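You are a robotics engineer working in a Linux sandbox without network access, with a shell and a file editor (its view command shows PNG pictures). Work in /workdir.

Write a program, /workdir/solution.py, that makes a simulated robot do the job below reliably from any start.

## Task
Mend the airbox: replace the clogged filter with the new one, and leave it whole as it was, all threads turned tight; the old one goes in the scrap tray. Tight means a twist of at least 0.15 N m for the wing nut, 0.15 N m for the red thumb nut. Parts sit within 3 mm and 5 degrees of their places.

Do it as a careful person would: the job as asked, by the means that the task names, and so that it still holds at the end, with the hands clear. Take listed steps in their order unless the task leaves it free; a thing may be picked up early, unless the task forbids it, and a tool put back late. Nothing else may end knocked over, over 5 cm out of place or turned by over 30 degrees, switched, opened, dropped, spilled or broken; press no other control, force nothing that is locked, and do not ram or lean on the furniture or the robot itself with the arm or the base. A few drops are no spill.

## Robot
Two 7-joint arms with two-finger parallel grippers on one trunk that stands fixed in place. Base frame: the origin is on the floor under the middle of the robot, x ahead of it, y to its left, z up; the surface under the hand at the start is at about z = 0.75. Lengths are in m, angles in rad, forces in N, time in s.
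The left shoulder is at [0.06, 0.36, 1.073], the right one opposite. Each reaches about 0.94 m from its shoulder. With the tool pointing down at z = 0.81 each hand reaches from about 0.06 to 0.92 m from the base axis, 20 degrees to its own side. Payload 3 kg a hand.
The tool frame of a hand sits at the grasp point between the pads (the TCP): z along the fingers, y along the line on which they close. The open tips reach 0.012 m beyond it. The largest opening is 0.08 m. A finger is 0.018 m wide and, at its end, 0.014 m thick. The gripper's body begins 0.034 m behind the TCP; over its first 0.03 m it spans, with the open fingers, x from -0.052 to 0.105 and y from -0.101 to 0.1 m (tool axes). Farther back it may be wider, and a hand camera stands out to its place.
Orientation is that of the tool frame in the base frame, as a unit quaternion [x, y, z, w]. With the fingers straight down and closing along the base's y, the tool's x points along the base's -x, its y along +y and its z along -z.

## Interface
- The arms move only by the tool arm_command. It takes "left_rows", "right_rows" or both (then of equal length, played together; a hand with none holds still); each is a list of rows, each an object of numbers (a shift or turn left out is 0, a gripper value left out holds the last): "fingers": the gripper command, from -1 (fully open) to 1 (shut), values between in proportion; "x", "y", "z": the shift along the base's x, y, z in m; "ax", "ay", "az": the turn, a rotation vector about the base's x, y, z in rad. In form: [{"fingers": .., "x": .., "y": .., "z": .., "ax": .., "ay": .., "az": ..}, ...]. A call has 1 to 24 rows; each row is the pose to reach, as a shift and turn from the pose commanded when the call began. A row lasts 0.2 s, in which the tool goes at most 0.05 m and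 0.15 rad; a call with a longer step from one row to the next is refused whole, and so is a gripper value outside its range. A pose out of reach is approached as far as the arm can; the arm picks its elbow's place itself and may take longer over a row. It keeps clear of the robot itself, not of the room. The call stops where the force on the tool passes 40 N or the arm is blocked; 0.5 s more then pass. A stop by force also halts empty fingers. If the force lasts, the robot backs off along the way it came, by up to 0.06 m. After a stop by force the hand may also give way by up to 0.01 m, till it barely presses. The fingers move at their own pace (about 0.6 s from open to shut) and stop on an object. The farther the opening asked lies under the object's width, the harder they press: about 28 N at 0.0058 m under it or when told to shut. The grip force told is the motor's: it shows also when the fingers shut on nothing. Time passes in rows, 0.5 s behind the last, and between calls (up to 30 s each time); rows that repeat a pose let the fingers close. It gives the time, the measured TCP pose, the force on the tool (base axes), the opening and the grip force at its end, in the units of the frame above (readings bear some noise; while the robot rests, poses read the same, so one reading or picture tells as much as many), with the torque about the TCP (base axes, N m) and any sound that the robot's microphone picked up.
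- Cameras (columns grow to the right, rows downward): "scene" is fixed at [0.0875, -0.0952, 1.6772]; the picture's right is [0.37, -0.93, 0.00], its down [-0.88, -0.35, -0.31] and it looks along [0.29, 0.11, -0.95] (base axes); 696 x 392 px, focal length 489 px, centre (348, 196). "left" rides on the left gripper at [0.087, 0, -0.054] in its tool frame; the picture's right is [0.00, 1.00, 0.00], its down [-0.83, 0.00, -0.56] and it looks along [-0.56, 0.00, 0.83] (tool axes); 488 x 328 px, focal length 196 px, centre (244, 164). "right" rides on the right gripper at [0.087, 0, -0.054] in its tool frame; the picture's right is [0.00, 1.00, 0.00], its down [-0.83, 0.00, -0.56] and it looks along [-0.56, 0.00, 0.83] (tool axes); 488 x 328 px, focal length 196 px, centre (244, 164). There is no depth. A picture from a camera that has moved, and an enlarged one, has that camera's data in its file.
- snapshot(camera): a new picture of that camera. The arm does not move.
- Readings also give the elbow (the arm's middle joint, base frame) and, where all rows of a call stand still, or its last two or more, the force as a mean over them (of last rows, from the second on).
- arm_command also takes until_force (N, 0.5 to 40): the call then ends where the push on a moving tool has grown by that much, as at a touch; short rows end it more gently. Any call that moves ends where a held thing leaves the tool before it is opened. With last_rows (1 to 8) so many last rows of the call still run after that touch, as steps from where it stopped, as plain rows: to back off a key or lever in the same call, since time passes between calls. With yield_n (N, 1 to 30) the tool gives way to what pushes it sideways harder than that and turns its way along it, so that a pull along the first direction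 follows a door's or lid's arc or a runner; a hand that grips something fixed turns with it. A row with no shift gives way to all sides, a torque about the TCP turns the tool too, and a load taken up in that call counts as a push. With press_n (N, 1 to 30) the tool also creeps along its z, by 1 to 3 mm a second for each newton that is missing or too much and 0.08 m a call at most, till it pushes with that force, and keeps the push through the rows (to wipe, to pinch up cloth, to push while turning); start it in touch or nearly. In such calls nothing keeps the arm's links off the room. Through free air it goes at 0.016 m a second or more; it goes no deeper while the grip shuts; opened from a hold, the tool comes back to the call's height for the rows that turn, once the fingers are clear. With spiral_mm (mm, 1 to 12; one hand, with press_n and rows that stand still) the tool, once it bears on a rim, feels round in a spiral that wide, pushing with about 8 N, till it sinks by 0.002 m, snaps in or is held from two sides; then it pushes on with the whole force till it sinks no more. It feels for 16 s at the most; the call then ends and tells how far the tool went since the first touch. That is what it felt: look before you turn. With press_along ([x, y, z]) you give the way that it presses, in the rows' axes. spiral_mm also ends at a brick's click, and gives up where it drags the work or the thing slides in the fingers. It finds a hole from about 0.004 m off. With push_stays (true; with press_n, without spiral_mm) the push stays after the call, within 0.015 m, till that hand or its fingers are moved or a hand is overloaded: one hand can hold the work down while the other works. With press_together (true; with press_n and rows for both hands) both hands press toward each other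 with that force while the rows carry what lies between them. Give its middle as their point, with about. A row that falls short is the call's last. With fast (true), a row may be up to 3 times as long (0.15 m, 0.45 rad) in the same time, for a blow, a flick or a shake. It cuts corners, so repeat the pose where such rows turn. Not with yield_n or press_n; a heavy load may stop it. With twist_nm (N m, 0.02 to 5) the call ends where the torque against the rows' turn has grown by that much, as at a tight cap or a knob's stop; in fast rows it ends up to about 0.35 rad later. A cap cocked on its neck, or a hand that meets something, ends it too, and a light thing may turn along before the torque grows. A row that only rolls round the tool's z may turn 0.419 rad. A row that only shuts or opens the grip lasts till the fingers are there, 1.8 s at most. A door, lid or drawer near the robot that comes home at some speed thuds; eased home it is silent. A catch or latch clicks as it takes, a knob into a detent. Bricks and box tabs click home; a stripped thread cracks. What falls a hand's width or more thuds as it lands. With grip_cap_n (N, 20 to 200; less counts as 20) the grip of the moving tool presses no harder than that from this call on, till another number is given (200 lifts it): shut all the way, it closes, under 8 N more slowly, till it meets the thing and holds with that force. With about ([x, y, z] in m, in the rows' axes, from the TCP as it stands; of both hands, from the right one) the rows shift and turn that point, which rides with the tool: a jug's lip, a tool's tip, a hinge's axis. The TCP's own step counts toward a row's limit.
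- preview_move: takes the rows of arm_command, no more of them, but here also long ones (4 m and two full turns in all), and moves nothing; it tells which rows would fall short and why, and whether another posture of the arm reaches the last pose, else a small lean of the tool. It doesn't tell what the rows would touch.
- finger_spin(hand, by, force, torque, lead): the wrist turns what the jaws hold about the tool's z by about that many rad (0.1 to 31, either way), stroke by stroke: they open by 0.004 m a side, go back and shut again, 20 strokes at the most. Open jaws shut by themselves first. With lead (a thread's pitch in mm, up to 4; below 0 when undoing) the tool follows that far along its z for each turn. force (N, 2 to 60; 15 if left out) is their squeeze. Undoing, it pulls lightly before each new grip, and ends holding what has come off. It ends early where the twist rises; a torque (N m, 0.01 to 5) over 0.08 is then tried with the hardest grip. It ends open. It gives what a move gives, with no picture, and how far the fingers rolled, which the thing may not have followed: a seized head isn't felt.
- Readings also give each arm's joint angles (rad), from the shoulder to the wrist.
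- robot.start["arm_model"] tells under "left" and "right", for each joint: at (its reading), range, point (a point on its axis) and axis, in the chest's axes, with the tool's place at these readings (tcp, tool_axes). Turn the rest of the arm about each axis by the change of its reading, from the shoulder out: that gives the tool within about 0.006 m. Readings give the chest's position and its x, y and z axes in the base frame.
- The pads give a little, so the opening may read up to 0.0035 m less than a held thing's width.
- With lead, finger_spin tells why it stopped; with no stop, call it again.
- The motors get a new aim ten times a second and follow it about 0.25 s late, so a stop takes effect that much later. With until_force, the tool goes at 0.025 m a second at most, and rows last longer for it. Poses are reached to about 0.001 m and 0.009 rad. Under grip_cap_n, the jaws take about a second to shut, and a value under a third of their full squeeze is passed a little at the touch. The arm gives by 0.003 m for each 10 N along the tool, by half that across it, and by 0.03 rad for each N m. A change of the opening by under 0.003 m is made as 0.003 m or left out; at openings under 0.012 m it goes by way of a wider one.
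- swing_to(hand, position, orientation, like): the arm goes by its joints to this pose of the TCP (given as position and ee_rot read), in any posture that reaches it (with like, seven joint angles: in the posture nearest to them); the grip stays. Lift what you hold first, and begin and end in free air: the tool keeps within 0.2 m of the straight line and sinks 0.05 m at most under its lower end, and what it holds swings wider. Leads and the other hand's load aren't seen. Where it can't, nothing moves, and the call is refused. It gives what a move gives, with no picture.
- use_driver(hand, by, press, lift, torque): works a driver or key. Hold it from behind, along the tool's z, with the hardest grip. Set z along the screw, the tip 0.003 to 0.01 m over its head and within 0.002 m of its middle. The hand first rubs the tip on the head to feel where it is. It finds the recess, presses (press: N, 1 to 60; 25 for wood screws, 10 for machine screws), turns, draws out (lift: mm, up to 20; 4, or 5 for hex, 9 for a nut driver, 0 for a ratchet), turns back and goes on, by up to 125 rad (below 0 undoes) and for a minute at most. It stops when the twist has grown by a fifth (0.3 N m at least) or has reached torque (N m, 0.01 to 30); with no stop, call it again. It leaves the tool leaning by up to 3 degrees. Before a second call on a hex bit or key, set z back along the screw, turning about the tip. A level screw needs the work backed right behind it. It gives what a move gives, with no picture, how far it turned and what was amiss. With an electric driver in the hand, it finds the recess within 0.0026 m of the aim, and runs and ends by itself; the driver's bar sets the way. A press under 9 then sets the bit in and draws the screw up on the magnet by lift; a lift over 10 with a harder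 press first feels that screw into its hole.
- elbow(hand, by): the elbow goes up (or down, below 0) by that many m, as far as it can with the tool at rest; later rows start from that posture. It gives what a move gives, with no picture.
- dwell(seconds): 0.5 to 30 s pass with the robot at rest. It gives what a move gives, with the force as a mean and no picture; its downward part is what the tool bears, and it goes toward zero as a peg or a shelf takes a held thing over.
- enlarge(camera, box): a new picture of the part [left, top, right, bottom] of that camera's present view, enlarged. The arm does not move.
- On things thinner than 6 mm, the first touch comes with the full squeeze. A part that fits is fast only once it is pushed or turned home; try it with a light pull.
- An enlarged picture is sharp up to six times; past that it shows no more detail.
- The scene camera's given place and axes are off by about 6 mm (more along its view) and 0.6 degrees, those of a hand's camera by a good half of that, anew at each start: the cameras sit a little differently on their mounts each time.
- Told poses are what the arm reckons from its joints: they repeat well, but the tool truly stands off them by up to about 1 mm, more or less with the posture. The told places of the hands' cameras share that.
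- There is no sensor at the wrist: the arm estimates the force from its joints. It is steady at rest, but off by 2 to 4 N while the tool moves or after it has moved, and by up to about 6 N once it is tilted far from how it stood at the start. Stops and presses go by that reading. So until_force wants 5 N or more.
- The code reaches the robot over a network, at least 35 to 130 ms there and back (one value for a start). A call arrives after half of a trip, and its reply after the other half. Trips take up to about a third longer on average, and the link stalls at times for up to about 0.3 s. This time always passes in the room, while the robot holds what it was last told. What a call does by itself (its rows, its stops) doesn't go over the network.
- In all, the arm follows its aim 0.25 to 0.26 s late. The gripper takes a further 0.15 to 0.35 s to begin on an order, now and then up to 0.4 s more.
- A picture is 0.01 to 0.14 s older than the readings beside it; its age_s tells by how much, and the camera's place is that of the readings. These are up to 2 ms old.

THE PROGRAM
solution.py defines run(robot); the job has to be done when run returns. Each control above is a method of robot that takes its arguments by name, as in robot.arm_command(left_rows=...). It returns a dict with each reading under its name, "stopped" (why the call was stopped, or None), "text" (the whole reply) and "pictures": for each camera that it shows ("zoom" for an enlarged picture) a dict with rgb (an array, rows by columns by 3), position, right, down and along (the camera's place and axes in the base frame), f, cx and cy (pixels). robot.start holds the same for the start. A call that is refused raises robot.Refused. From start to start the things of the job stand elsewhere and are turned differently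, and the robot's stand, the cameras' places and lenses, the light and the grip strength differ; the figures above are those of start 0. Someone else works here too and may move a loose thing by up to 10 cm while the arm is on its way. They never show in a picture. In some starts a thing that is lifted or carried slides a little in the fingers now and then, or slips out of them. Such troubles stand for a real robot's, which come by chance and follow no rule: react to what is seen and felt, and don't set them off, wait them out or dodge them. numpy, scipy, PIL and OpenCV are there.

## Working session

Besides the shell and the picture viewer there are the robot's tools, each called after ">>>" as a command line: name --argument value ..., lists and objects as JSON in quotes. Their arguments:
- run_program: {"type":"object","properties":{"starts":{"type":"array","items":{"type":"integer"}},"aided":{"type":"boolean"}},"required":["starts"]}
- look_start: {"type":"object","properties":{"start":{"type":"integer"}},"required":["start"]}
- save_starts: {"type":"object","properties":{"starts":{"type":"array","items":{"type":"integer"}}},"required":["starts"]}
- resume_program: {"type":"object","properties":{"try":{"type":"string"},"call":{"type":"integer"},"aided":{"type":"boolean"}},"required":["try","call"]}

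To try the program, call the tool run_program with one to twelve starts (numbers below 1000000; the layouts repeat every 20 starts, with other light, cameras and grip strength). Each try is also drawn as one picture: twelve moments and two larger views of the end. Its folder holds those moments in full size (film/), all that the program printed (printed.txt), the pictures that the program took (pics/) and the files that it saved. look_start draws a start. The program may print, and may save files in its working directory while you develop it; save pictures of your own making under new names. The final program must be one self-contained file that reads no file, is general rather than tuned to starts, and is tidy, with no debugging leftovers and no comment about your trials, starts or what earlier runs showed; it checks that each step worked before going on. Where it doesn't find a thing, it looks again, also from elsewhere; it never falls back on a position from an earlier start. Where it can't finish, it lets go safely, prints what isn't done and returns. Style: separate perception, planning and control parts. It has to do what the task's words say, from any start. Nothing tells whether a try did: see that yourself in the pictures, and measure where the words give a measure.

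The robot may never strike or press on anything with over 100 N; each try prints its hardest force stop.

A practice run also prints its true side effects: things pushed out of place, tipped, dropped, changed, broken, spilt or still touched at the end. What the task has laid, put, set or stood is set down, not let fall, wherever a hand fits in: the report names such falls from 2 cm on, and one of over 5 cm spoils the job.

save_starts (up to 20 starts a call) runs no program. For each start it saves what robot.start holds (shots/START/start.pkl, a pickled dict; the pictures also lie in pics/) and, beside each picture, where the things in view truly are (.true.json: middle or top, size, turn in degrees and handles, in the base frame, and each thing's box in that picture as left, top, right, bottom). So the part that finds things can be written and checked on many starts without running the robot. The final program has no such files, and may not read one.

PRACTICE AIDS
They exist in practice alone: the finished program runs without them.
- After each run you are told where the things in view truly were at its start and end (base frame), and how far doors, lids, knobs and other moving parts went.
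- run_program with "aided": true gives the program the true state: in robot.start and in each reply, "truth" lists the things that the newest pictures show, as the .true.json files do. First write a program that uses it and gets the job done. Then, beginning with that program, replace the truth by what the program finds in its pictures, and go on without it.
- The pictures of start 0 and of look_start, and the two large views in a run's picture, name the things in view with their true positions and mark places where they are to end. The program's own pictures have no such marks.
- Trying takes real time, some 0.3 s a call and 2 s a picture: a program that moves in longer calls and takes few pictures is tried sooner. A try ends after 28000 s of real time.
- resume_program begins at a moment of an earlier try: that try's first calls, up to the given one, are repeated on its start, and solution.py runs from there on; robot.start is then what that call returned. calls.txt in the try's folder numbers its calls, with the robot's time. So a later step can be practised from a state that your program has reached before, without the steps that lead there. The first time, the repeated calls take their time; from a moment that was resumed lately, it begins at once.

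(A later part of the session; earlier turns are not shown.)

```bash
cd /workdir && cat src/4_planning.py
```

```text
# ----------------------------------------------------------------------------
# Planning. A place of the hand is (x, y, z, yaw, pitch).
# ----------------------------------------------------------------------------

SHOULDER = np.array([0.06, -0.36])  # the right one
MIRROR = {"right": np.ones(5), "left": np.array([1, -1, 1, -1, 1])}  # takes that arm's places to the right arm's, and back
WRIST = 0.207  # behind the TCP
REACH = (0.275, 0.79)  # of the wrist from the shoulder, seen from above
EASY_REACH = (0.335, 0.75)
LAST_JOINT = (-3.45, 1.9)
LEANS = (-0.58, 0.88)  # the pitches at which the hand clears a flat top that its fingertips touch
CAMERA = np.array([0.087, 0, -0.054])  # in the tool frame
HOVER = 0.045
STEEP = 0.8  # the tilt beyond which a part can only stand on the bench or on the housing's floor
TOPPLES = 0.45  # the tilt beyond which a nut that is let go may fall over
POURING = (0.5, -1.95)  # the pitches at which the hand takes the housing and empties it
ROUND_WALL = 0.024  # the opening with which the fingers go over a wall or the plate's edge
RESTS = {"right": (0.45, -0.3, 1.24, 0, 0), "left": (0.32, 0.58, 1.15, 0, 0)}  # where a hand waits
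# The motorbike's crash bar, from the bench's front left corner; heights are over the bench.
CRASH_BAR = np.array([(0.45, -0.71, 0.195), (0.38, -0.745, 0.196), (0.335, -0.81, 0.22), (0.26, -0.86, 0.26),
                      (0.195, -0.91, 0.32), (0.167, -0.90, 0.41), (0.175, -0.886, 0.48), (0.217, -0.877, 0.53),
                      (0.29, -0.87, 0.555), (0.49, -0.85, 0.55)])
WORK_AREA = (0.6, -1.0)  # how far back and to the right of that corner the hand may go


class Thing:
    """Something on the bench, and where it was last seen. The hand keeps clear of its bulk."""

    def __init__(self, name, model, bulk=None):
        self.name, self.model, self.bulk = name, model, bulk or model.solids
        self.pose = None

    def distance(self, points, pose=None):
        local = (pose or self.pose).local(points)
        return np.min([solid.distance(local) for solid in self.bulk], axis=0)

    @property
    def middle(self):
        return self.pose.apply(self.model.middle)


class Part(Thing):
    """A piece of the airbox, and its seat. With the TCP grip_z over its underside, the jaws go from ready to width."""

    def __init__(self, name, model, seat, grip_z, ready, width, flat_sided=False):
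        super().__init__(name, model)
        self.seat, self.grip_z, self.ready, self.width, self.flat_sided = seat, grip_z, ready, width, flat_sided

    @property
    def small(self):
        """Does it fit between the fingers however it lies?"""
        return 2 * self.model.radius < self.ready

    @property
    def spread(self):
        """Is it held from inside?"""
        return self.ready < self.width

    def usual_hold(self):
        """Its pose in the tool frame when it is taken just right."""
        return Pose((0, 0, self.grip_z), DOWN)


class Slope:
    """The leaflet's leaning face, and all behind it."""

    @staticmethod
    def distance(q):
        ahead = -0.818 * (q[..., 0] + 0.094) + 0.575 * q[..., 2]
        return corner_distance(np.stack([ahead, np.abs(q[..., 1]) - 0.21, q[..., 2] - 0.265], -1))


class World:
    """All that is known about the bench: what stands where, what is in the box and what is in the hand."""

    def __init__(self):
        self.corner = None
        studs = [Cylinder(0.005, 0, top, (0, y))
                 for y, top in ((-STUD_Y, SIDE_STUD_TOP), (0, MIDDLE_STUD_TOP), (STUD_Y, SIDE_STUD_TOP))]
        spouts = [Box((0, -0.02 * side, 0.012), (0.098 * side, -0.066 * side, 0.058)) for side in (-1, 1)]
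        self.housing = Thing("housing", housing_model(), [Box((-0.072, -0.105, 0), (0.072, 0.105, RIM)), *spouts, *studs])
        self.tray = Thing("scrap tray", tray_model())
        self.leaflet = Thing("leaflet", leaflet_model(), [Slope()])
        self.cover = Part("cover", cover_model(), (0, 0, RIM), 0.02, 0.074, 0.054)
        self.thumb_nuts = [Part(f"{side} thumb nut", thumb_nut_model(), (0, y, 0.074), 0.016, 0.036, 0.023)
                           for side, y in (("right", -STUD_Y), ("left", STUD_Y))]
        self.wing_nut = Part("wing nut", wing_nut_model(), (0, 0, 0.077), 0.0155, 0.046, 0.0333, flat_sided=True)
        self.plate = Part("end plate", plate_model(), (0, 0, 0.062), 0.017, 0.044, 0.0253)
        self.old_filter = Part("clogged filter", filter_model(), (0, 0, 0.004), 0.059, 0.011, 0.021)
        self.new_filter = Part("new filter", filter_model("yellow"), (0, 0, 0.004), 0.059, 0.011, 0.021)
        self.nuts = [*self.thumb_nuts, self.wing_nut]
        self.parts = [*self.nuts, self.cover, self.plate, self.old_filter, self.new_filter]
        self.inside = []
        self.held = self.hold = None
        self.side = "right"

    @property
    def shoulder(self):
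        """Of the arm that is at work."""
        return SHOULDER * MIRROR[self.side][:2]

    def from_waiting_hand(self, points):
        """The distance of the points from the other arm's hand and wrist."""
        x, y, z = np.moveaxis(points - RESTS["left" if self.side == "right" else "right"][:3], -1, 0)
        return corner_distance(np.stack([np.hypot(x, y) - 0.13, -0.025 - z], -1))

    @property
    def box(self):
        """What tells the box's place: the cover while it is on, else the housing."""
        return self.cover if self.cover in self.inside else self.housing

    def obstacles(self, but=None):
        """(thing, pose) of all that stands somewhere."""
        return [(thing, thing.pose) for thing in [self.housing, self.tray, self.leaflet] + self.parts
                if thing.pose is not None and thing is not but]

    def crash_bar(self):
        return self.corner.apply(np.vstack([np.linspace(a, b, 3) for a, b in zip(CRASH_BAR, CRASH_BAR[1:])]))

    def seat(self, part):
        return self.housing.pose * Pose(part.seat)

    def stud_tip(self, part):
        """The tip of the stud that the part goes onto; for the cover, the point between two of them."""
        side = part is self.cover or part in self.thumb_nuts
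        return np.r_[self.seat(part).p[:2], BENCH + (SIDE_STUD_TOP if side else MIDDLE_STUD_TOP)]

    def on_its_stud(self, part):
        slack = 0.022 if part.spread else 0.004
        tip = self.stud_tip(part)
        return part.pose.tilt < 0.2 and np.linalg.norm((part.pose.p - tip)[:2]) < slack and part.pose.p[2] < tip[2]

    def in_tray(self, part):
        return np.abs(self.tray.pose.local(part.pose.p)).max() < 0.025

    def over_box(self, point):
        return bool((np.abs(self.housing.pose.local(point)[:2]) < (0.07, 0.105)).all())

    def first_hit(self, eye, target, but):
        """The first point from the eye to the target that lies on a thing, and that thing; else the target and None."""
        points = np.linspace(eye, target, 150)
        touches = [(thing.distance(points, pose) < 0.002, thing) for thing, pose in self.obstacles(but)]
        k, thing = min(((touch.argmax(), thing) for touch, thing in touches if touch.any()),
                       key=lambda hit: hit[0], default=(-1, None))
        return points[k], thing

    def top_near(self, point, radius, but):
        """The height of the tallest thing within the radius of the upright through the point."""
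        return max([BENCH] + [pose.apply(thing.model.hull)[:, 2].max() for thing, pose in self.obstacles(but)
                              if thing is not self.leaflet
                              and np.linalg.norm((pose.p - point)[:2]) < radius + thing.model.radius])

    def has_room_for(self, part, point):
        """Could the part's middle be at the point: on the bench, and in nothing but what it nests with?"""
        x, y, z = self.corner.local(point)
        nested = [self.housing] + self.inside * (part is self.cover)
        return -0.02 < x < WORK_AREA[0] and WORK_AREA[1] < y < 0.02 and z > -0.01 and all(
            thing.distance(point, pose) > 0 and np.linalg.norm(thing.middle - point) > 0.3 * thing.model.height
            for thing, pose in self.obstacles(part) if thing not in nested)

    def could_lie(self, part, pose):
        """Has the part room at the pose, with no wall or stud of the housing going through it?"""
        tops = self.housing.model.edges[0]
        uprights = (tops[:, None] - np.arange(0.006, 0.066, 0.003)[:, None] * UP).reshape(-1, 3)
        pierced = np.any(part.model.solids[0].contains(pose.local(self.housing.pose.apply(uprights)) * (1.15, 1.15, 1), 0.0))
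        seated = np.linalg.norm((pose.p - self.stud_tip(part))[:2]) < 0.006 and pose.tilt < 0.2
        borne = pose.tilt < STEEP or abs(part.model.lowest(pose) - BENCH - 0.002) < 0.008
        return (seated or part.small or borne and not pierced) and self.has_room_for(part, pose.apply(part.model.middle))

    def put_inside(self, part, pose=None):
        part.pose = pose or self.seat(part)
        self.inside.append(part)

    def update(self, thing, pose):
        """Note where a thing stands. The housing and the parts in it go together."""
        if thing is self.housing or thing is self.box:
            housing = Pose.level(*pose.p[:2], BENCH, self.housing.pose.yaw + wrap(pose.yaw - self.housing.pose.yaw, np.pi))
            for part in self.inside:
                part.pose = housing * self.housing.pose.inverse() * part.pose
            self.housing.pose = housing
        if thing is not self.housing:
            thing.pose = pose

    def found(self, part, pose):
        """Note how a part lies that was lost, taking it to have turned as little as may be.

        It counts as inside if it is on its stud.
        """
        if abs(wrap(pose.yaw - part.pose.yaw)) > np.pi / 2:
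            pose = pose * Pose.level(0, 0, 0, np.pi)
        self.inside, part.pose = [other for other in self.inside if other is not part], pose
        if self.on_its_stud(part):
            self.put_inside(part, Pose.level(*pose.p, pose.yaw))

    def take(self, part, hold):
        """The part is in the fingers from now on, at the pose hold in the tool frame."""
        self.held, self.hold, part.pose = part, hold, None
        if part in self.inside:
            self.inside.remove(part)


def hand_at(place):
    return hand_pose(place[:3], *place[3:])


def hand_axes(places):
    return Rotation.from_euler("ZY", places[..., 3:]).as_matrix() @ DOWN


def raised(places, height):
    return np.asarray(places, float) + (0, 0, height, 0, 0)


def backed(places, distance):
    """The places moved back along the fingers."""
    return np.concatenate([places[..., :3] - distance * hand_axes(places)[..., 2], places[..., 3:]], -1)


def tip_depth(pitch):
    """How far the fingertips reach under the TCP."""
    return 0.012 * np.cos(pitch) + 0.009 * np.abs(np.sin(pitch))


def upright_pitch(hold):
    """The hand's pitch at which a part in that hold stands upright."""
    axis = DOWN @ hold.R[:, 2]
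    return -np.arctan2(axis[0], axis[2])


def gripped(part, hold):
    """The hold once the fingers have centred the part and, unless it lay far askew, squared it to themselves."""
    if abs(hold.R[1, 2]) > 0.45:
        return hold.moved(hold.apply(part.model.middle) * (0, -1, 0))
    upright = turn((0, np.arctan2(-hold.R[0, 2], -hold.R[2, 2]), 0)) @ DOWN
    roll = Pose(R=upright.T @ hold.R).yaw if part.model.symmetry else 0.0
    axes = upright @ turn((roll - wrap(roll, np.pi / 2) * part.flat_sided) * UP)
    return Pose(hold.apply(part.grip_z * UP) * (1, 0, 1) - axes @ (part.grip_z * UP), axes)


def fit_for_stud(part, hold):
    """Does a hand that stands about upright and square hold the part as it has to go into the box?"""
    twist = wrap((Pose(R=DOWN) * hold).yaw, np.pi) if part.model.symmetry else 0.0
    return abs(upright_pitch(hold)) < 0.26 and abs(twist) < 0.35


def hand_balls(opening, load=None, hold=None):
    """Balls (tool frame: x, y, z, radius) that fill the hand, the wrist and the points of a load."""
    balls = [(x, side * (opening / 2 + out), z, radius) for side in (-1, 1) for x in (-0.003, 0.003)
             for out, z, radius in ((0.007, 0.005, 0.0075), (0.01, -0.008, 0.01), (0.016, -0.022, 0.012))]
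    across = (-0.1, -0.066, -0.033, 0, 0.033, 0.066, 0.1)
    balls += [(x, y, z, 0.0) for y in across
              for x, z in ((-0.033, -0.034), (0, -0.034), (0.033, -0.034), (-0.053, -0.048), (-0.053, -0.085), (0.04, -0.085))]
    balls += [(x, y, z, 0.0) for y in (-0.022, 0.022)
              for x, z in ((0.062, -0.039), (0.09, -0.044), (0.105, -0.058), (0.105, -0.085))]
    balls += [(0, 0, z, radius) for z, radius in ((-0.14, 0.085), (-0.2, 0.07), (-0.26, 0.075), (-0.33, 0.075))]
    if load is not None:
        low, high = load.model.hull.min(0), load.model.hull.max(0)
        xs, ys = (np.linspace(a, b, int((b - a) / 0.025) + 2) for a, b in zip(low[:2], high[:2]))
        points = np.array([(x, y, 0) for x in xs for y in ys])
        points[:, :2] *= np.minimum(1, load.model.radius / (np.linalg.norm(points, axis=1) + 1e-9))[:, None]
        balls += [(*p, 0.0) for p in (hold or load.usual_hold()).apply(points)]
    return np.array(balls)


def within_reach(world, places):
    """Can the arm stand at each place without stretching out, folding up, flipping its wrist or rolling to a limit?"""
    places = places * MIRROR[world.side]
    way, fingers = backed(places, WRIST)[:, :2] - SHOULDER, hand_axes(places)[:, :2, 2]
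    radius = np.linalg.norm(way, axis=1)
    outward = (fingers * way).sum(1) / radius
    leftward = (fingers[:, 1] * way[:, 0] - fingers[:, 0] * way[:, 1]) / radius
    bend = 0.15 + 1.3 * (radius - REACH[0]) - outward
    roll = np.arctan2(way[:, 1], way[:, 0]) - places[:, 3]
    rolls = np.array([roll, roll - np.arctan2(leftward, bend)])
    return ((radius > REACH[0]) & (radius < REACH[1]) & (bend > 0)
            & (rolls.min(0) > LAST_JOINT[0]) & (rolls.max(0) < LAST_JOINT[1]))


def cramp(world, places):
    """How much nearer to the shoulder the wrist is at each place than the arm likes; a leaning hand needs more room."""
    radius = np.linalg.norm(backed(places, WRIST)[:, :2] - world.shoulder, axis=1)
    return np.maximum(0.33 + 0.15 * np.abs(places[:, 4]) - radius, 0)


def clearance(world, obstacles, balls, places):
    """The least gap between the hand at each place and anything that it must not touch; -1 out of reach."""
    gaps = np.full(len(places), -1.0)
    reached = within_reach(world, places) if len(places) else []
    if not np.any(reached):
        return gaps
    points = places[reached, None, :3] + balls[:, :3] @ hand_axes(places[reached]).transpose(0, 2, 1)
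    body = balls[:, 2] < -0.03
    x, y, z = np.moveaxis(world.corner.local(points), -1, 0)
    near = np.min([np.where(body, 3 * z, 1.0), WORK_AREA[0] - x, y - WORK_AREA[1], world.from_waiting_hand(points)], axis=0)
    for thing, pose in obstacles:
        close = np.linalg.norm(places[reached, :2] - pose.p[:2], axis=1) < thing.model.radius + 0.22
< truncated lines 297-388 >
...into the open; and their costs."""
    return [(grip_place(part, hand_pose(part.middle, yaw, pitch).apply((aside, 0, -short)), yaw, pitch),
             0.1 * abs(pitch) + 15 * (abs(aside) + short))
            for yaw, pitch, aside, short in product(np.arange(-15, 31) * np.pi / 18, PITCHES,
                                                    (0, -0.005, 0.005), (0, 0.004, 0.008))
            if part.small]


def clear_grips(world, part, kind, obstacles):
    """Those grips of that kind that the hand has room for, as (cost, place, clearance)."""
    if not (options := kind(world, part)):
        return []
    places, costs = (np.array(column) for column in zip(*options))
    gaps = least_clearance(world, obstacles, hand_balls(part.ready),
                           [raised(places, 0.004), backed(places, 0.025), backed(places, HOVER)])
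    costs += (0.002 * np.abs(places[:, 3]) - np.minimum(gaps, 0.03) + 30 * np.maximum(0.006 - gaps, 0)
              + 2 * cramp(world, places))
    return [grip for grip in zip(costs, places, gaps) if grip[2] > 0.001]


def plan_grips(world, part, failed=(), without=None):
    """The hand's places for taking the part, with their clearances, best first; as if the thing named were not there."""
    if part in world.inside:
        bearing = np.arctan2(*(part.pose.p[:2] - SHOULDER)[::-1])
        yaw = bearing + wrap(part.pose.yaw - bearing, np.pi) if part.flat_sided else world.housing.pose.yaw
        return [(grip_place(part, part.pose.apply(part.grip_z * UP), yaw, 0.0), 0.0)]
    obstacles = [(thing, pose) for thing, pose in world.obstacles(but=part) if thing is not without]
    grips = []
    for rank, kind in enumerate((square_grips, any_grips)):
        grips += [(cost + 3 * rank + 2 * sum(np.abs(place - other)[3:].max() < 0.15 for other in failed), place, gap)
                  for cost, place, gap in clear_grips(world, part, kind, obstacles)]
        if len(grips) > len(failed) + 1:
            break
    return [(place, gap) for _, place, gap in sorted(grips, key=lambda grip: grip[0])]


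def in_the_way(world, part):
    """The loose part whose removal would give the hand most room at this one, or None."""
    room = {other: max((gap for _, gap in plan_grips(world, part, without=other)), default=0) for other in world.parts
            if other is not part and other not in world.inside and plan_grips(world, other)}
    return max((other for other in room if room[other] > 0), key=room.get, default=None)


def stands_free(world, part):
    """Does the part stand upright on the bench, where an upright hand gets at it?"""
    grips = plan_grips(world, part)
    return (part.pose.tilt < 0.05 and abs(part.pose.p[2] - BENCH) < 0.002
            and bool(grips) and grips[0][0][4] == 0 and grips[0][1] > 0.008)


def setting_place(part, hold, point, yaw, lean=1.0):
    """The hand's place that sets the held part on the point, as upright as that share of the hand's leans allows."""
    pitch = np.clip(upright_pitch(hold), lean * LEANS[0], lean * LEANS[1])
    pitch *= abs(pitch) > 0.025
    pose = hand_pose((0, 0, 0), yaw, pitch) * hold
    return np.r_[point[:2] - pose.p[:2], point[2] + max(-part.model.lowest(pose), tip_depth(pitch)), yaw, pitch]


def parking_places(world, part, hold, lean):
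    """Hand places that would set the part on the bench within easy reach, and the part's gaps to the bench's edges."""
    height, _, pitch = setting_place(part, hold, np.zeros(3), 0.0, lean)[2:]
    twist = (hand_pose((0, 0, 0), 0, pitch) * hold).yaw
    places = np.array([(x, y, height, yaw) for x in np.arange(0.035, 0.38, 0.015) for y in np.arange(-0.9, -0.03, 0.015)
                       for yaw in np.arange(-3, 6, 0.5 if part is world.cover else 1) * np.pi / 6 * MIRROR[world.side][3]])
    c, s = np.abs(np.cos(places[:, 3] + twist)), np.abs(np.sin(places[:, 3] + twist))
    half_x, half_y = np.abs(part.model.hull[:, :2]).max(0)
    edge_gap = np.minimum(places[:, 0] - np.minimum(c * half_x + s * half_y, part.model.radius),
                          -places[:, 1] - np.minimum(s * half_x + c * half_y, part.model.radius))
    places = np.c_[world.corner.apply(places[:, :3]), places[:, 3] + world.corner.yaw, np.full(len(places), pitch)]
    radius = np.linalg.norm(places[:, :2] - SHOULDER, axis=1)
    keep = (edge_gap > -0.005) & (radius > EASY_REACH[0]) & (radius < EASY_REACH[1]) & within_reach(world, places)
    return places[keep], edge_gap[keep], twist


def free_places(world, part, hold, obstacles, avoid, lean=1.0):
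    """Those of the parking places that are clear of the obstacles and of the circles to avoid, as (cost, place); best first."""
    places, edge_gap, twist = parking_places(world, part, hold, lean)
    spots = np.c_[places[:, :2], np.full(len(places), BENCH + 0.002)]
    room = np.min([thing.distance(spots, pose) for thing, pose in obstacles], axis=0)
    keep = room > np.abs(part.model.hull[:, :2]).max(0).min() + 0.006
    keep &= np.abs(world.tray.pose.local(spots)).max(1) > 0.06
    for point, radius in avoid:
        keep &= np.linalg.norm(places[:, :2] - point[:2], axis=1) > radius
    places, edge_gap = places[keep], edge_gap[keep]
    gap = least_clearance(world, obstacles, hand_balls(part.ready, part, hold),
                          [raised(places, height) for height in (0.002, 0.055, 0.11)])
    way = places[:, :2] - SHOULDER
    bar_gap = cKDTree(world.crash_bar()[:, :2]).query(places[:, :2])[0]
    wanted_edge_gap = 0.02 if part is world.cover else 0.11 - part.model.radius
    cost = (0.4 * np.linalg.norm(places[:, :2] - world.housing.pose.p[:2], axis=1) + 400 * np.maximum(0.035 - gap, 0) ** 2
            + 40 * np.maximum(wanted_edge_gap - edge_gap, 0) ** 2 + 10 * np.maximum(0.2 - bar_gap, 0) ** 2
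            + 0.015 * np.abs(wrap(places[:, 3] + twist * (part is world.cover))) + 2 * cramp(world, places)
            + 0.2 * np.abs(places[:, 4] * np.cos(places[:, 3] - np.arctan2(way[:, 1], way[:, 0]))))
    return [(cost[k], places[k]) for k in np.argsort(cost) if gap[k] > 0.006]


def first_with_way(world, part, hold, obstacles, options):
    """The first of the options (cost, place, ...) to whose place the laden hand has a way, or None."""
    balls = hand_balls(part.ready, part, hold)
    return next((option for option in options[:20]
                 if route(world, obstacles, balls, free_air(world), raised(option[1], HOVER))), None)


def righting_cost(world, pose):
    """How hard it will be to stand the held nut up, once it has been let go at the pose and has come to rest."""
    if pose.tilt < TOPPLES:
        return pose.tilt
    nut, costs = copy(world.held), []
    tilt = min((rest[0] for rest in nut.model.rests if rest[0]), key=lambda rest: abs(rest - pose.tilt - 0.15))
    for swerve in (-0.4, 0, 0.4):
        axes = turn((np.arctan2(pose.R[1, 2], pose.R[0, 2]) + swerve) * UP) @ turn((0, tilt, 0))
        nut.pose = nut.model.grounded(Pose(pose.apply(nut.model.middle) - axes @ nut.model.middle, axes), BENCH)
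        costs.append(min((grip[0] for grip in clear_grips(world, nut, square_grips, world.obstacles())), default=3))
    return 1 + np.mean(costs)


def plan_parking(world, avoid=()):
    """A free spot on the bench for the held part that leaves room for larger parts still to come.

    It keeps out of the circles (point, radius) to avoid. A nut that cannot be stood up is laid so that the next grip does it.
    Gives the point, and the hand's yaw and share of its leans there; or None.
    """
    part, hold, obstacles, options = world.held, world.hold, world.obstacles(), []
    for later in (world.cover, world.plate) * (world.new_filter not in world.inside):
        if later in world.inside and later.model.radius > part.model.radius:
            places = free_places(world, later, later.usual_hold(), obstacles, avoid)[::6]
            if best := first_with_way(world, later, later.usual_hold(), obstacles, places):
                obstacles.append((later, Pose.level(*best[1][:2], BENCH, best[1][3])))
    for lean in (1, 0.75, 0.5, 0):
        places = free_places(world, part, hold, obstacles, avoid, lean)
        if places and part.small and (hand_at(places[0][1]) * hold).tilt > TOPPLES:
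            by_yaw = [[option for option in places if option[1][3] == yaw] for yaw in {place[3] for _, place in places}]
            options += [(cost + righting_cost(world, hand_at(place) * hold), place, lean)
                        for alike in by_yaw for cost, place in alike[:30:10]]
        elif best := first_with_way(world, part, hold, obstacles, [(*option, lean) for option in places[::6]]):
            break
    else:
        best = first_with_way(world, part, hold, obstacles, sorted(options, key=lambda option: option[0]))
    return best and (np.r_[hand_at(best[1]).apply(hold.p)[:2], BENCH], best[1][3], best[2])


def plan_pinch(world, plate):
    """The grip on the top of the plate, which stands on edge, and the plate's hold once the pads have squared it; or None."""
    axis = plate.pose.R[:, 2]
    front = np.r_[axis[:2], 0] / np.hypot(*axis[:2])
    top = plate.pose.apply(0.0013 * UP) + plate.model.radius * np.cross(axis, np.cross(UP, front))
    hollow = Thing("hollow housing", world.housing.model, world.housing.model.solids + world.housing.bulk[1:])
    obstacles = [(hollow if thing is world.housing else thing, pose) for thing, pose in world.obstacles(but=plate)]
    yaws = sorted(np.arctan2(-front[0], front[1]) + np.pi * np.arange(-1, 3), key=lambda yaw: abs(yaw - 0.6))
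    for depth, aside, yaw in product((0.016, 0.012, 0.008, 0.005), (0.006, 0.009), yaws):
        grip = np.r_[top + aside * front + (0.012 - depth) * UP, yaw, 0]
        stages = [(ROUND_WALL, grip), (0.004, grip), (ROUND_WALL, raised(grip, HOVER))]
        if all(clearance(world, obstacles, hand_balls(opening), place[None])[0] > 0 for opening, place in stages):
            hanging = Pose(top + aside * front - plate.model.radius * UP, np.c_[-UP, np.cross(UP, front), front])
            return grip, hand_at(grip).inverse() * hanging
    return None


def plan_laying(world):
    """Where the pinched plate is stood on the bench, and where the open hand then goes to lay it on its back; or None."""
    plate, hold, obstacles, options = world.held, world.hold, world.obstacles(), []
    for cost, place in free_places(world, plate, plate.usual_hold(), obstacles, ())[::4][:100]:
        hanging = hand_at(place) * hold
        front = hanging.R[:, 2]
        start = raised(place, BENCH - plate.model.lowest(hanging)) + np.r_[plate.model.radius * front, 0, 0]
        end = np.r_[place[:2] - 0.055 * front[:2], BENCH + 0.04, place[3:]]
        if clearance(world, obstacles, hand_balls(ROUND_WALL), along([start, end, raised(end, HOVER)])).min() > 0.01:
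            options.append((cost, start, end))
    best = first_with_way(world, plate, hold, obstacles, options)
    return best and best[1:]


def plan_pouring(world):
    """How to empty the housing: held by a long wall, it is tipped over a free patch of the bench.

    The hand ends pointing across the arm, the only way in which it can lean that far.
    Gives the grip, the hand's places from there to the end of the tipping, and the point under the lower rim; or None.
    """
    housing, obstacles, options = world.housing, world.obstacles(but=world.housing), []
    hand = np.array([ball for ball in hand_balls(ROUND_WALL) if ball[2] > -WRIST - 0.06])  # the forearm bends off there
    shell = np.vstack([np.linspace(solid.hull[:4], solid.hull[4:], 4).reshape(-1, 3) for solid in housing.bulk[:3]])
    x, y, across = np.array(list(product(np.arange(0.08, 0.36, 0.03), np.arange(-0.8, -0.08, 0.03), (1.15, 1.45, 1.75)))).T
    points = world.corner.apply(np.c_[x, y, np.full(len(x), 0.002)])
    yaws = np.arctan2(*(points[:, :2] - SHOULDER).T[::-1]) + across
    room = np.min([thing.distance(points, pose) for thing, pose in world.obstacles()]
                  + [x - 0.06, -y - 0.06, cKDTree(world.crash_bar()[:, :2]).query(points[:, :2])[0] - 0.12], axis=0)
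    points, yaws, room = points[room > 0.02], yaws[room > 0.02], room[room > 0.02]
    for side, lift in product((-1, 1), (0.1, 0.125, 0.15, 0.175)):
        grip = np.r_[housing.pose.apply((side * 0.068, 0, RIM - 0.006)), housing.pose.yaw + np.pi / 2, POURING[0]]
        hold = hand_at(grip).inverse() * housing.pose
        laden = np.vstack([hand, np.c_[hold.apply(shell), np.zeros(len(shell))]])
        tipped = np.c_[points, yaws, np.full(len(yaws), POURING[1])]
        tipped[:, :3] -= hand_axes(tipped) @ hold.apply((0, -0.105, RIM))
        tipped[:, 2] = grip[2] + lift
        cost = lift + 0.1 * np.linalg.norm(points - housing.pose.p, axis=1) - np.minimum(room, 0.12) + 2 * cramp(world, tipped)
        clear = least_clearance(world, obstacles, laden, [tipped + (0, 0, 0, 0, back) for back in (0, 1, 2)]) > 0.01
        for k in [k for k in np.argsort(cost) if clear[k]][:30]:
            way = [raised(grip, lift), np.r_[tipped[k, :4], POURING[0]], tipped[k]]
            gaps = np.r_[clearance(world, obstacles, hand, grip[None]), clearance(world, obstacles, laden, along(way))]
            if gaps.min() > 0.005:
                options.append((cost[k], grip, way, points[k]))
                break
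    return min(options, key=lambda option: option[0])[1:] if options else None


def plan_lookouts(world, thing, point, heights, axis):
    """Clear hand places from which the camera looks down on the point, and at a face with that axis; well apart, best first."""
    stands = np.array(list(product(np.arange(-3, 7) * np.pi / 6, heights, (0.2, 0.5, 0.85))))
    yaw, height, slant = stands.T
    beyond = CAMERA[0] - slant * (height - CAMERA[2])
    places = np.c_[point + np.c_[beyond * np.cos(yaw), beyond * np.sin(yaw), height], yaw, 0 * yaw]
    gaps = clearance(world, world.obstacles(), hand_balls(0.05), places)
    eyes = places[:, :3] + hand_axes(places) @ CAMERA
    hidden = np.array([np.linalg.norm(world.first_hit(eye, point, thing)[0] - point) for eye in eyes])
    facing = (eyes - point) @ axis / np.linalg.norm(eyes - point, axis=1)
    cost = (height / 2 + 0.06 * np.abs(slant - 0.5) + 0.01 * np.abs(yaw) - 2 * np.minimum(gaps, 0.03)
            + 3 * hidden + 2 * cramp(world, places) + 0.5 * np.maximum(0.55 - facing, 0))
    chosen = []
    for k in np.argsort(cost):
        if gaps[k] > 0.012 and all(np.linalg.norm((eyes[k] - eyes[j])[:2]) > 0.7 * heights[0] for j in chosen):
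            chosen.append(k)
    return list(places[chosen])


def plan_search(world, thing):
    """The points at which to seek a lost thing, and in how many views: its last place, then all over the bench."""
    last = np.r_[thing.pose.p[:2], BENCH + 0.02]
    middles = world.corner.apply([(x, y, 0.02) for x in (0.08, 0.28) for y in (-0.08, -0.3, -0.52, -0.74)])
    return [(last, 3)] + [(middle, 1 if thing.model.tint else 3)
                          for middle in sorted(middles, key=lambda m: np.linalg.norm(m - last))]
```

```bash
cd /workdir && cat dev/lg.sh; cat dev/drop.py; grep -n "STEP\|HUNT\|SLIP\|DROP\|TROUBLE\|limit" runs/054_start126/log.txt | cut -c1-200 | head -40
```

```text
# usage: lg.sh run from to
awk -v a=$2 -v b=$3 '{ if (match($0,/(^  |[A-Za-z] )c[0-9]+/)) { s=substr($0,RSTART,RLENGTH); sub(/.*c/,"",s); n=s+0 } if (n>=a && n<=b) print }' runs/$1/log.txt | sed -E "s/\{'hand'.*\} p/SWING p/; s/\{'until_force': ([0-9]+)\}/uf\1/; s/ Mz[-0-9.]+//; s/STOP row ([0-9]+) : /STOP\1 /; s/force on tool changed by as much.*/touch/; s/, /,/g" | cut -c1-${4:-165}

# ---- dev only: open the fingers now and then while carrying
DROP = dict(p=0.3, most=4, n=0, left=None, rng=None, only=None)
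_take = World.take
def _take2(self, part, hold):
    if DROP['rng'] is None: DROP['rng'] = np.random.default_rng(int(abs(self.housing.pose.p[0]) * 1e6))
    rng = DROP['rng']; p = DROP['p'] * (0.3 if JOB.handler.in_doubt else 1) * (not part.spread) * (1.5 if part is self.wing_nut else 1)
    if DROP['only'] and DROP['only'] not in part.name: p = 0
    DROP['left'] = None
    if DROP['n'] < DROP['most'] and rng.random() < p: DROP['left'] = int(rng.integers(2, 16) if rng.random() < 0.7 else rng.integers(16, 30))
    _take(self, part, hold)
World.take = _take2
_command = Arm.command
def _command2(self, rows, goal, goal_yaw, **o):
    w = JOB.world
    if w.held and DROP['left'] is not None and not o and 'fingers' not in rows[0]:
        if DROP['left'] < len(rows):
            k, DROP['left'] = DROP['left'], None; DROP['n'] += 1; f = finger_command(self.opening + 0.005)
            rows = [dict(r, fingers=f) if i >= k - 2 else r for i, r in enumerate(rows + [rows[-1]] * 2)][:min(k + 2, 24)]
            SPY.log('INJECT', w.held.name, (self.aim.p + [rows[k].get(a, 0) for a in 'xyz']).round(3).tolist(), 'over box' * w.over_box(self.aim.p + [rows[k].get(a, 0) for a in 'xyz']))
            _command(self, rows, goal, goal_yaw); self.aim, self.aim_yaw = self.pose, self.yaw; self.grip(0.0); return False
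        DROP['left'] -= len(rows)
    return _command(self, rows, goal, goal_yaw, **o)
Arm.command = _command2
ASKEW = 0.08
1:STEP c0 0
18:STEP c28 1
77:STEP c90 2
140:STEP c155 3
163:STEP c178 4
227:STEP c246 5
264:  c280 t535 n2  p[0.2622, 0.25, 0.8117] y0.00 F[-0.9, 0.0, -1.8] Mz0.02 w0.0031 g42.1 q0.6,0.0 STOP row 2 : force on tool passed its limit at 40 N (readings are 
276:TROUBLE c290 Traceback (most recent call last):
```

```bash
cd /workdir && sh dev/lg.sh 054_start126 246 292 220; cat runs/054_start126/printed.txt | tail -8
```

```text
sight c246 wing nut at[0.2779,0.1604,0.75] yaw-179.0 err[-0.09 -0.58  0.  ] tyaw1.0 tilt0 0.8376
STEP c246 5
  c247 t492 n3  p[0.279,0.1603,0.8743] y0.00 F[-0.2,0.0,-1.5] w0.0462 g0.1 q0.3,0.0  
  c248 t494 n9  p[0.3439,-0.0789,0.874] y-0.16 F[-0.9,0.4,-1.5] w0.0462 g0.0 q-0.0,-0.1  
sight c250 end plate at[0.3441,-0.0781,0.812] yaw-8.8 err[ 0.13 -0.11  0.5 ] tyaw-9.0 tilt0 0.7272
grip c250 end plate [0.344,-0.078,0.829,-0.154,0.0]
  c251 t496 n5 uf8 p[0.3441,-0.0781,0.8512] y-0.15 F[-0.4,1.7,-0.5] w0.0462 g0.2 q0.0,-0.1  
  c252 t498 n6 uf8 p[0.3448,-0.0778,0.8283] y-0.15 F[0.1,-0.9,-0.4] w0.0462 g0.0 q0.1,-0.1  
  c253 t500 n1  p[0.3448,-0.0778,0.8284] y-0.15 F[-1.0,-1.9,4.1] w0.0253 g42.0 q0.1,-0.1  
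  c254 t502 n4  p[0.3444,-0.0781,0.8685] y-0.15 F[-0.2,0.5,-3.6] w0.0253 g42.0 q-0.0,-0.1  
  c255 t503 n1  p[0.3445,-0.078,0.8806] y-0.15 F[-0.5,-0.5,-2.9] w0.0253 g42.0 q-0.1,-0.1  
  c256 t506 n12  p[0.5336,0.2053,0.8811] y-0.00 F[-1.3,0.2,-3.1] w0.0253 g42.2 q0.8,-0.1  
INJECT end plate [0.533,0.205,0.835] 
  c257 t507 n3  p[0.5333,0.2053,0.8123] y-0.00 F[-0.6,1.0,-0.4] w0.0301 g0.2 q0.9,-0.1  thud
  c258 t508 n1  p[0.5336,0.2051,0.8125] y-0.00 F[-1.0,0.2,1.8] w0.0031 g41.8 q0.9,-0.1  
  c259 t509 n1  p[0.5333,0.2052,0.8126] y0.00 F[-2.6,-1.0,3.3] w0.0031 g41.8 q0.9,-0.1  
hold c261 end plate at[0.5385,0.2043,0.8023] yaw0.0 err[19.48  4.33 20.82] tyaw90.0 tilt90 -0.0805 p[-5.18 -0.88 10.29] r[ 0.   -0.03 -0.  ]
hold c261 end plate at[0.5403,0.2052,0.8134] yaw0.0 err[22.53  5.19 31.83] tyaw90.0 tilt90 0.1243 p[-7.    0.   -0.82] r[-0.    9.59  0.  ]
  c262 t512 n1  p[0.5338,0.2067,0.8125] y-0.00 F[-5.4,-6.7,20.1] w0.0031 g42.0 q0.9,-0.1  
  c263 t513 n9 uf7 p[0.5344,0.2059,0.8116] y-0.00 F[-0.3,-0.7,-0.2] w0.0031 g42.4 q0.9,-0.1 STOP3 touch
  c264 t514 n1  p[0.5329,0.2053,0.822] y-0.00 F[-0.7,0.0,-2.8] w0.0031 g41.9 q0.9,-0.1  
  c265 t515 n11 uf7 p[0.5338,0.2061,0.8115] y-0.00 F[-0.8,0.0,-0.7] w0.0031 g41.8 q0.9,-0.1 STOP4 touch
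down c265 end plate 0.0450 [0.534,0.206,0.812,0.0,0.0] 0.0021
  c266 t517 n4  p[0.5334,0.2056,0.856] y-0.00 F[-1.2,-0.3,-2.6] w0.0031 g42.0 q0.8,-0.1  
  c267 t519 n8  p[0.5933,0.1598,0.8568] y-1.04 F[-0.9,0.3,-2.0] w0.0031 g42.2 q0.9,-0.2  
  c268 t520 n0 SWING p[0.593,0.1595,0.8558] y-1.05 F[-1.0,-0.1,-2.4] w0.0031 g41.8 q0.9,-0.2  
  c269 t521 n2  p[0.5931,0.1595,0.8115] y-1.05 F[-0.9,1.3,-0.3] w0.0031 g41.7 q1.0,-0.2  
  c270 t522 n0 SWING p[0.593,0.1595,0.8115] y-1.05 F[-1.0,1.3,-0.4] w0.0031 g41.9 q1.0,-0.2  
hold c272 end plate at[0.5912,0.1632,0.7939] yaw-60.3 err[11.2  -6.79 12.39] tyaw30.0 tilt90 -0.0292 p[ 4.06  0.3  17.63] r[ 0.   -0.03  0.  ]
hold c272 end plate at[0.5956,0.1563,0.8106] yaw-60.3 err[ 15.62 -13.74  29.14] tyaw30.0 tilt90 0.1305 p[-4.08  0.65  0.84] r[ 0.   -0.03  0.  ]
  c273 t524 n1  p[0.5946,0.1607,0.8111] y-1.05 F[-3.0,-1.5,15.5] w0.0031 g41.1 q1.0,-0.2  
  c274 t525 n0 SWING p[0.5947,0.1608,0.8111] y-1.05 F[-3.5,-1.9,15.5] w0.0031 g42.0 q1.0,-0.2  
  c275 t526 n9 uf7 p[0.5938,0.1606,0.8114] y-1.05 F[-1.2,0.3,-1.2] w0.0031 g42.3 q1.0,-0.2 STOP2 touch
  c276 t527 n1  p[0.5932,0.1593,0.8203] y-1.05 F[0.0,0.5,-2.9] w0.0031 g42.3 q0.9,-0.2  
  c277 t529 n10 uf7 p[0.5935,0.1599,0.8115] y-1.05 F[-2.0,-0.1,-1.2] w0.0031 g41.5 q1.0,-0.2 STOP4 touch
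down c277 end plate 0.0448 [0.594,0.16,0.812,-1.049,-0.0] 0.0077
  c278 t530 n4  p[0.5927,0.1588,0.8562] y-1.05 F[-0.8,0.3,-2.7] w0.0031 g41.7 q0.9,-0.2  
  c279 t534 n12  p[0.2622,0.2504,0.8564] y-0.01 F[-1.8,-1.4,-2.4] w0.0031 g41.8 q0.6,0.0  
  c280 t535 n2  p[0.2622,0.25,0.8117] y0.00 F[-0.9,0.0,-1.8] w0.0031 g42.1 q0.6,0.0 STOP2 force on tool passed its limit at 40 N (readings are 
  c281 t538 n4 uf15 p[0.2621,0.2498,0.8618] y0.00 F[-0.6,0.5,-3.0] w0.0031 g42.1 q0.6,0.0  
  c282 t538 n1  p[0.2627,0.2503,0.8615] y0.00 F[-0.8,0.2,-1.9] w0.0031 g42.1 q0.6,0.0  
  c283 t540 n2  p[0.263,0.2502,0.8114] y0.00 F[-0.4,0.3,-1.3] w0.0031 g42.3 q0.7,0.0  
hold c285 end plate at[0.2617,0.2495,0.8] yaw0.2 err[14.68  5.55 18.51] tyaw90.0 tilt90 -0.1892 p[ 1.32 -0.65 11.39] r[-0.   -0.03  0.  ]
hold c285 end plate at[0.2709,0.2502,0.8088] yaw0.2 err[25.54  6.22 27.17] tyaw90.0 tilt90 0.0471 p[-7.9  -0.02  2.57] r[ 0.   12.71  0.  ]
  c286 t542 n1  p[0.2634,0.2515,0.8113] y0.00 F[-1.6,-7.5,19.2] w0.0031 g42.5 q0.7,0.0  
  c287 t543 n9 uf7 p[0.2633,0.2514,0.8114] y0.00 F[-0.8,0.1,0.0] w0.0031 g42.6 q0.7,0.0 STOP2 touch
  c288 t544 n1  p[0.2634,0.2498,0.8206] y0.00 F[-0.7,-0.7,-2.0] w0.0031 g42.2 q0.6,0.0  
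  c289 t545 n11 uf7 p[0.2635,0.2506,0.8115] y0.00 F[-0.6,-1.9,-0.9] w0.0031 g42.5 q0.7,0.0 STOP4 touch
down c289 end plate 0.0450 [0.264,0.251,0.812,0.004,-0.0] 0.0025
  c290 t547 n4  p[0.263,0.2503,0.8567] y0.00 F[-1.5,-0.1,-1.9] w0.0031 g42.2 q0.6,0.0  
TROUBLE c290 Traceback (most recent call last):
  File "solution.py",line 2501,in run
    to_do[0][1]()
    ~~~~~~~~~~~^^
  File "solution.py",line 2440,in take_off
    self.handler.set_aside(part)
    ~~~~~~~~~~~~~~~~~~~~~~^^^^^^
  File "solution.py",line 2233,in set_aside
    self.carry(part,partial(self.park,avoid),lambda: not avoid and part not in world.inside and stands_free(world,part))
    ~~~~~~~~~~^^^^^^^^^^^^^^^^^^^^^^^^^^^^^^^^^^^^^^^^^^^^^^^^^^^^^^^^^^^^^^^^^^^^^^^^^^^^^^^^^^^^^^^^^^^^^^^^^^^^^^^^^^^^^^
  File "solution.py",line 2221,in carry
    if deliver():
       ~~~~~~~^^
  File "solution.py",line 1976,in park
    raise Failure(f"there is no room to put the {part.name} down")
<run_path>.Failure: there is no room to put the end plate down

  c291 t550 n10  p[0.5324,0.2051,0.856] y-0.00 F[-0.7,0.3,-2.3] w0.0031 g41.8 q0.8,-0.0  
  c292 t551 n2  p[0.5332,0.2048,0.8113] y-0.00 F[-1.3,0.5,-1.4] w0.0031 g42.4 q0.9,-0.0  
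Stopped: there is no room to put the end plate down.
Not done: take off the end plate; put the clogged filter in the tray; fit the new filter; fit the end plate; fit the wing nut; fit the cover; fit the right thumb nut; fit the left thumb nut.
cpu 36
```

```bash
cd /workdir && sed -n 295,390p src/4_planning.py
```

```text
    for thing, pose in obstacles:
        close = np.linalg.norm(places[reached, :2] - pose.p[:2], axis=1) < thing.model.radius + 0.22
        near[close] = np.minimum(near[close], thing.distance(points[close], pose))
    near[:, body] = np.minimum(near[:, body], cKDTree(world.crash_bar()).query(points[:, body])[0] - 0.026)
    gaps[reached] = (near - balls[:, 3]).min(1)
    return gaps


def least_clearance(world, obstacles, balls, stages):
    """For each of several ways, the least clearance at its stages; stages[k] holds the k-th place of every way."""
    gaps = clearance(world, obstacles, balls, stages[0])
    for places in stages[1:]:
        free = gaps > 0
        gaps[free] = np.minimum(gaps[free], clearance(world, obstacles, balls, places[free]))
    return gaps


def along(corners):
    """Close-set places on the lines through the corners."""
    return np.vstack([np.linspace(a, b, int(max(np.linalg.norm((b - a)[:3]) / 0.012, np.abs(b - a)[3:].max() / 0.12)) + 2)
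                      for a, b in zip(corners, corners[1:])])


def route(world, obstacles, balls, start, goal, margin=0.015):
    """Places from start to goal, as low as is safe: up, across and down. None if there is no way."""
    start, goal = np.array(start, float), np.array(goal, float)
    across = np.array([start[1] - goal[1], goal[0] - start[0], 0, 0, 0])
    across /= np.linalg.norm(across) + 1e-9
    heights = np.arange(max(start[2], goal[2]), max(start[2], goal[2], BENCH + 0.27) + 0.001, 0.012)
    for end in (start, goal):
        gaps = clearance(world, obstacles, balls, np.array([np.r_[end[:2], z, end[3:]] for z in heights]).reshape(-1, 5))
        blocked = (gaps < 0) & (np.cumsum(gaps >= 0) > 0 if end is start else True)
        heights = heights[np.cumsum(blocked) == 0]
    leaning = abs(start[4]) + abs(goal[4]) > 0.15 or abs(start[3] - goal[3]) > 1
    options = [(z + 0.7 * abs(bend) + 0.03 * abs(turned - 0.5), z, bend, turned) for z in heights
               for bend in (0, -0.04, 0.04, -0.08, 0.08, -0.14, 0.14) for turned in ((0.5, 0, 1) if leaning else (0.5,))]
    best = (-np.inf, None)
    for _, z, bend, turned in sorted(options):
        middle = np.r_[((start + goal) / 2 + bend * across)[:3], (start + turned * (goal - start))[3:]]
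        corners = [np.r_[c[:2], z, c[3:]] for c in ([start, goal] if bend == 0 and turned == 0.5 else [start, middle, goal])]
        gap = clearance(world, obstacles, balls, along(corners)[1:]).min()
        if gap >= margin:
            return corners + [goal]
        best = max(best, (gap - 0.001 * abs(bend) - 0.001 * z, corners + [goal]), key=lambda b: b[0])
    return best[1] if best[0] > 0.001 else None


def free_air(world):
    """A high place before the box at which the upper arm leans well back."""
    way = world.housing.pose.p[:2] - world.shoulder
    return np.r_[world.shoulder + 0.39 * way / np.linalg.norm(way), BENCH + 0.24, 0, 0]


def grip_place(part, point, yaw, pitch):
    """The hand's place at the point, with the fingertips clear of what the part lies on."""
    return np.r_[point[:2], max(point[2], part.model.lowest(part.pose) + tip_depth(pitch) + 0.0015), yaw, pitch]


def grip_yaws(part):
    """The yaws at which the fingers close square to the part's axis and suit its shape."""
    x, y, axis = part.pose.R.T
    if part.flat_sided:
        lines = [v for v in (y, x) if abs(v[2]) < 0.72]
    elif np.hypot(*axis[:2]) > 0.15:
        lines = [np.cross(UP, axis)]
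    else:
        return part.pose.yaw + np.arange(-36, 37) * np.pi / 12
    return [np.arctan2(-v[0], v[1]) + k * np.pi for v in lines for k in range(-1, 3)]


PITCHES = {0.0, -0.2, 0.2, -0.4, 0.4, 0.6, 0.75, *LEANS, -0.8, 1.1, 1.3}


def square_grips(world, part):
    """Hand places square to the part, and their costs.

    Best is a grip that holds the part upright under an upright hand; next best one from which it can be stood up.
    """
    options = []
    for yaw in grip_yaws(part):
        axis = turn(-yaw * UP) @ part.pose.R[:, 2]
        tilt = np.arctan2(axis[0], axis[2])
        twist = abs(wrap(yaw - part.pose.yaw, 2 * np.pi if part is world.cover else np.pi)) * bool(part.model.symmetry)
        for pitch in PITCHES | {round(float(np.clip(tilt, -0.8, 1.3)), 2)}:
            lean = wrap(pitch - tilt)
            left_over = abs(lean - np.clip(lean, *LEANS))
            if abs(lean) < 0.3 if part.spread else left_over == 0 or part.small:
                cost = 0.3 * abs(lean) + left_over + 0.1 * (twist > 0.1) + 0.02 * twist
                options.append((grip_place(part, part.pose.apply(part.grip_z * UP), yaw, pitch), cost))
    return options


def any_grips(world, part):
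    """Hand places that take a nut anyhow, even by a pinch with the tips, to fetch it into the open; and their costs."""
    return [(grip_place(part, hand_pose(part.middle, yaw, pitch).apply((aside, 0, -short)), yaw, pitch),
             0.1 * abs(pitch) + 15 * (abs(aside) + short))
```

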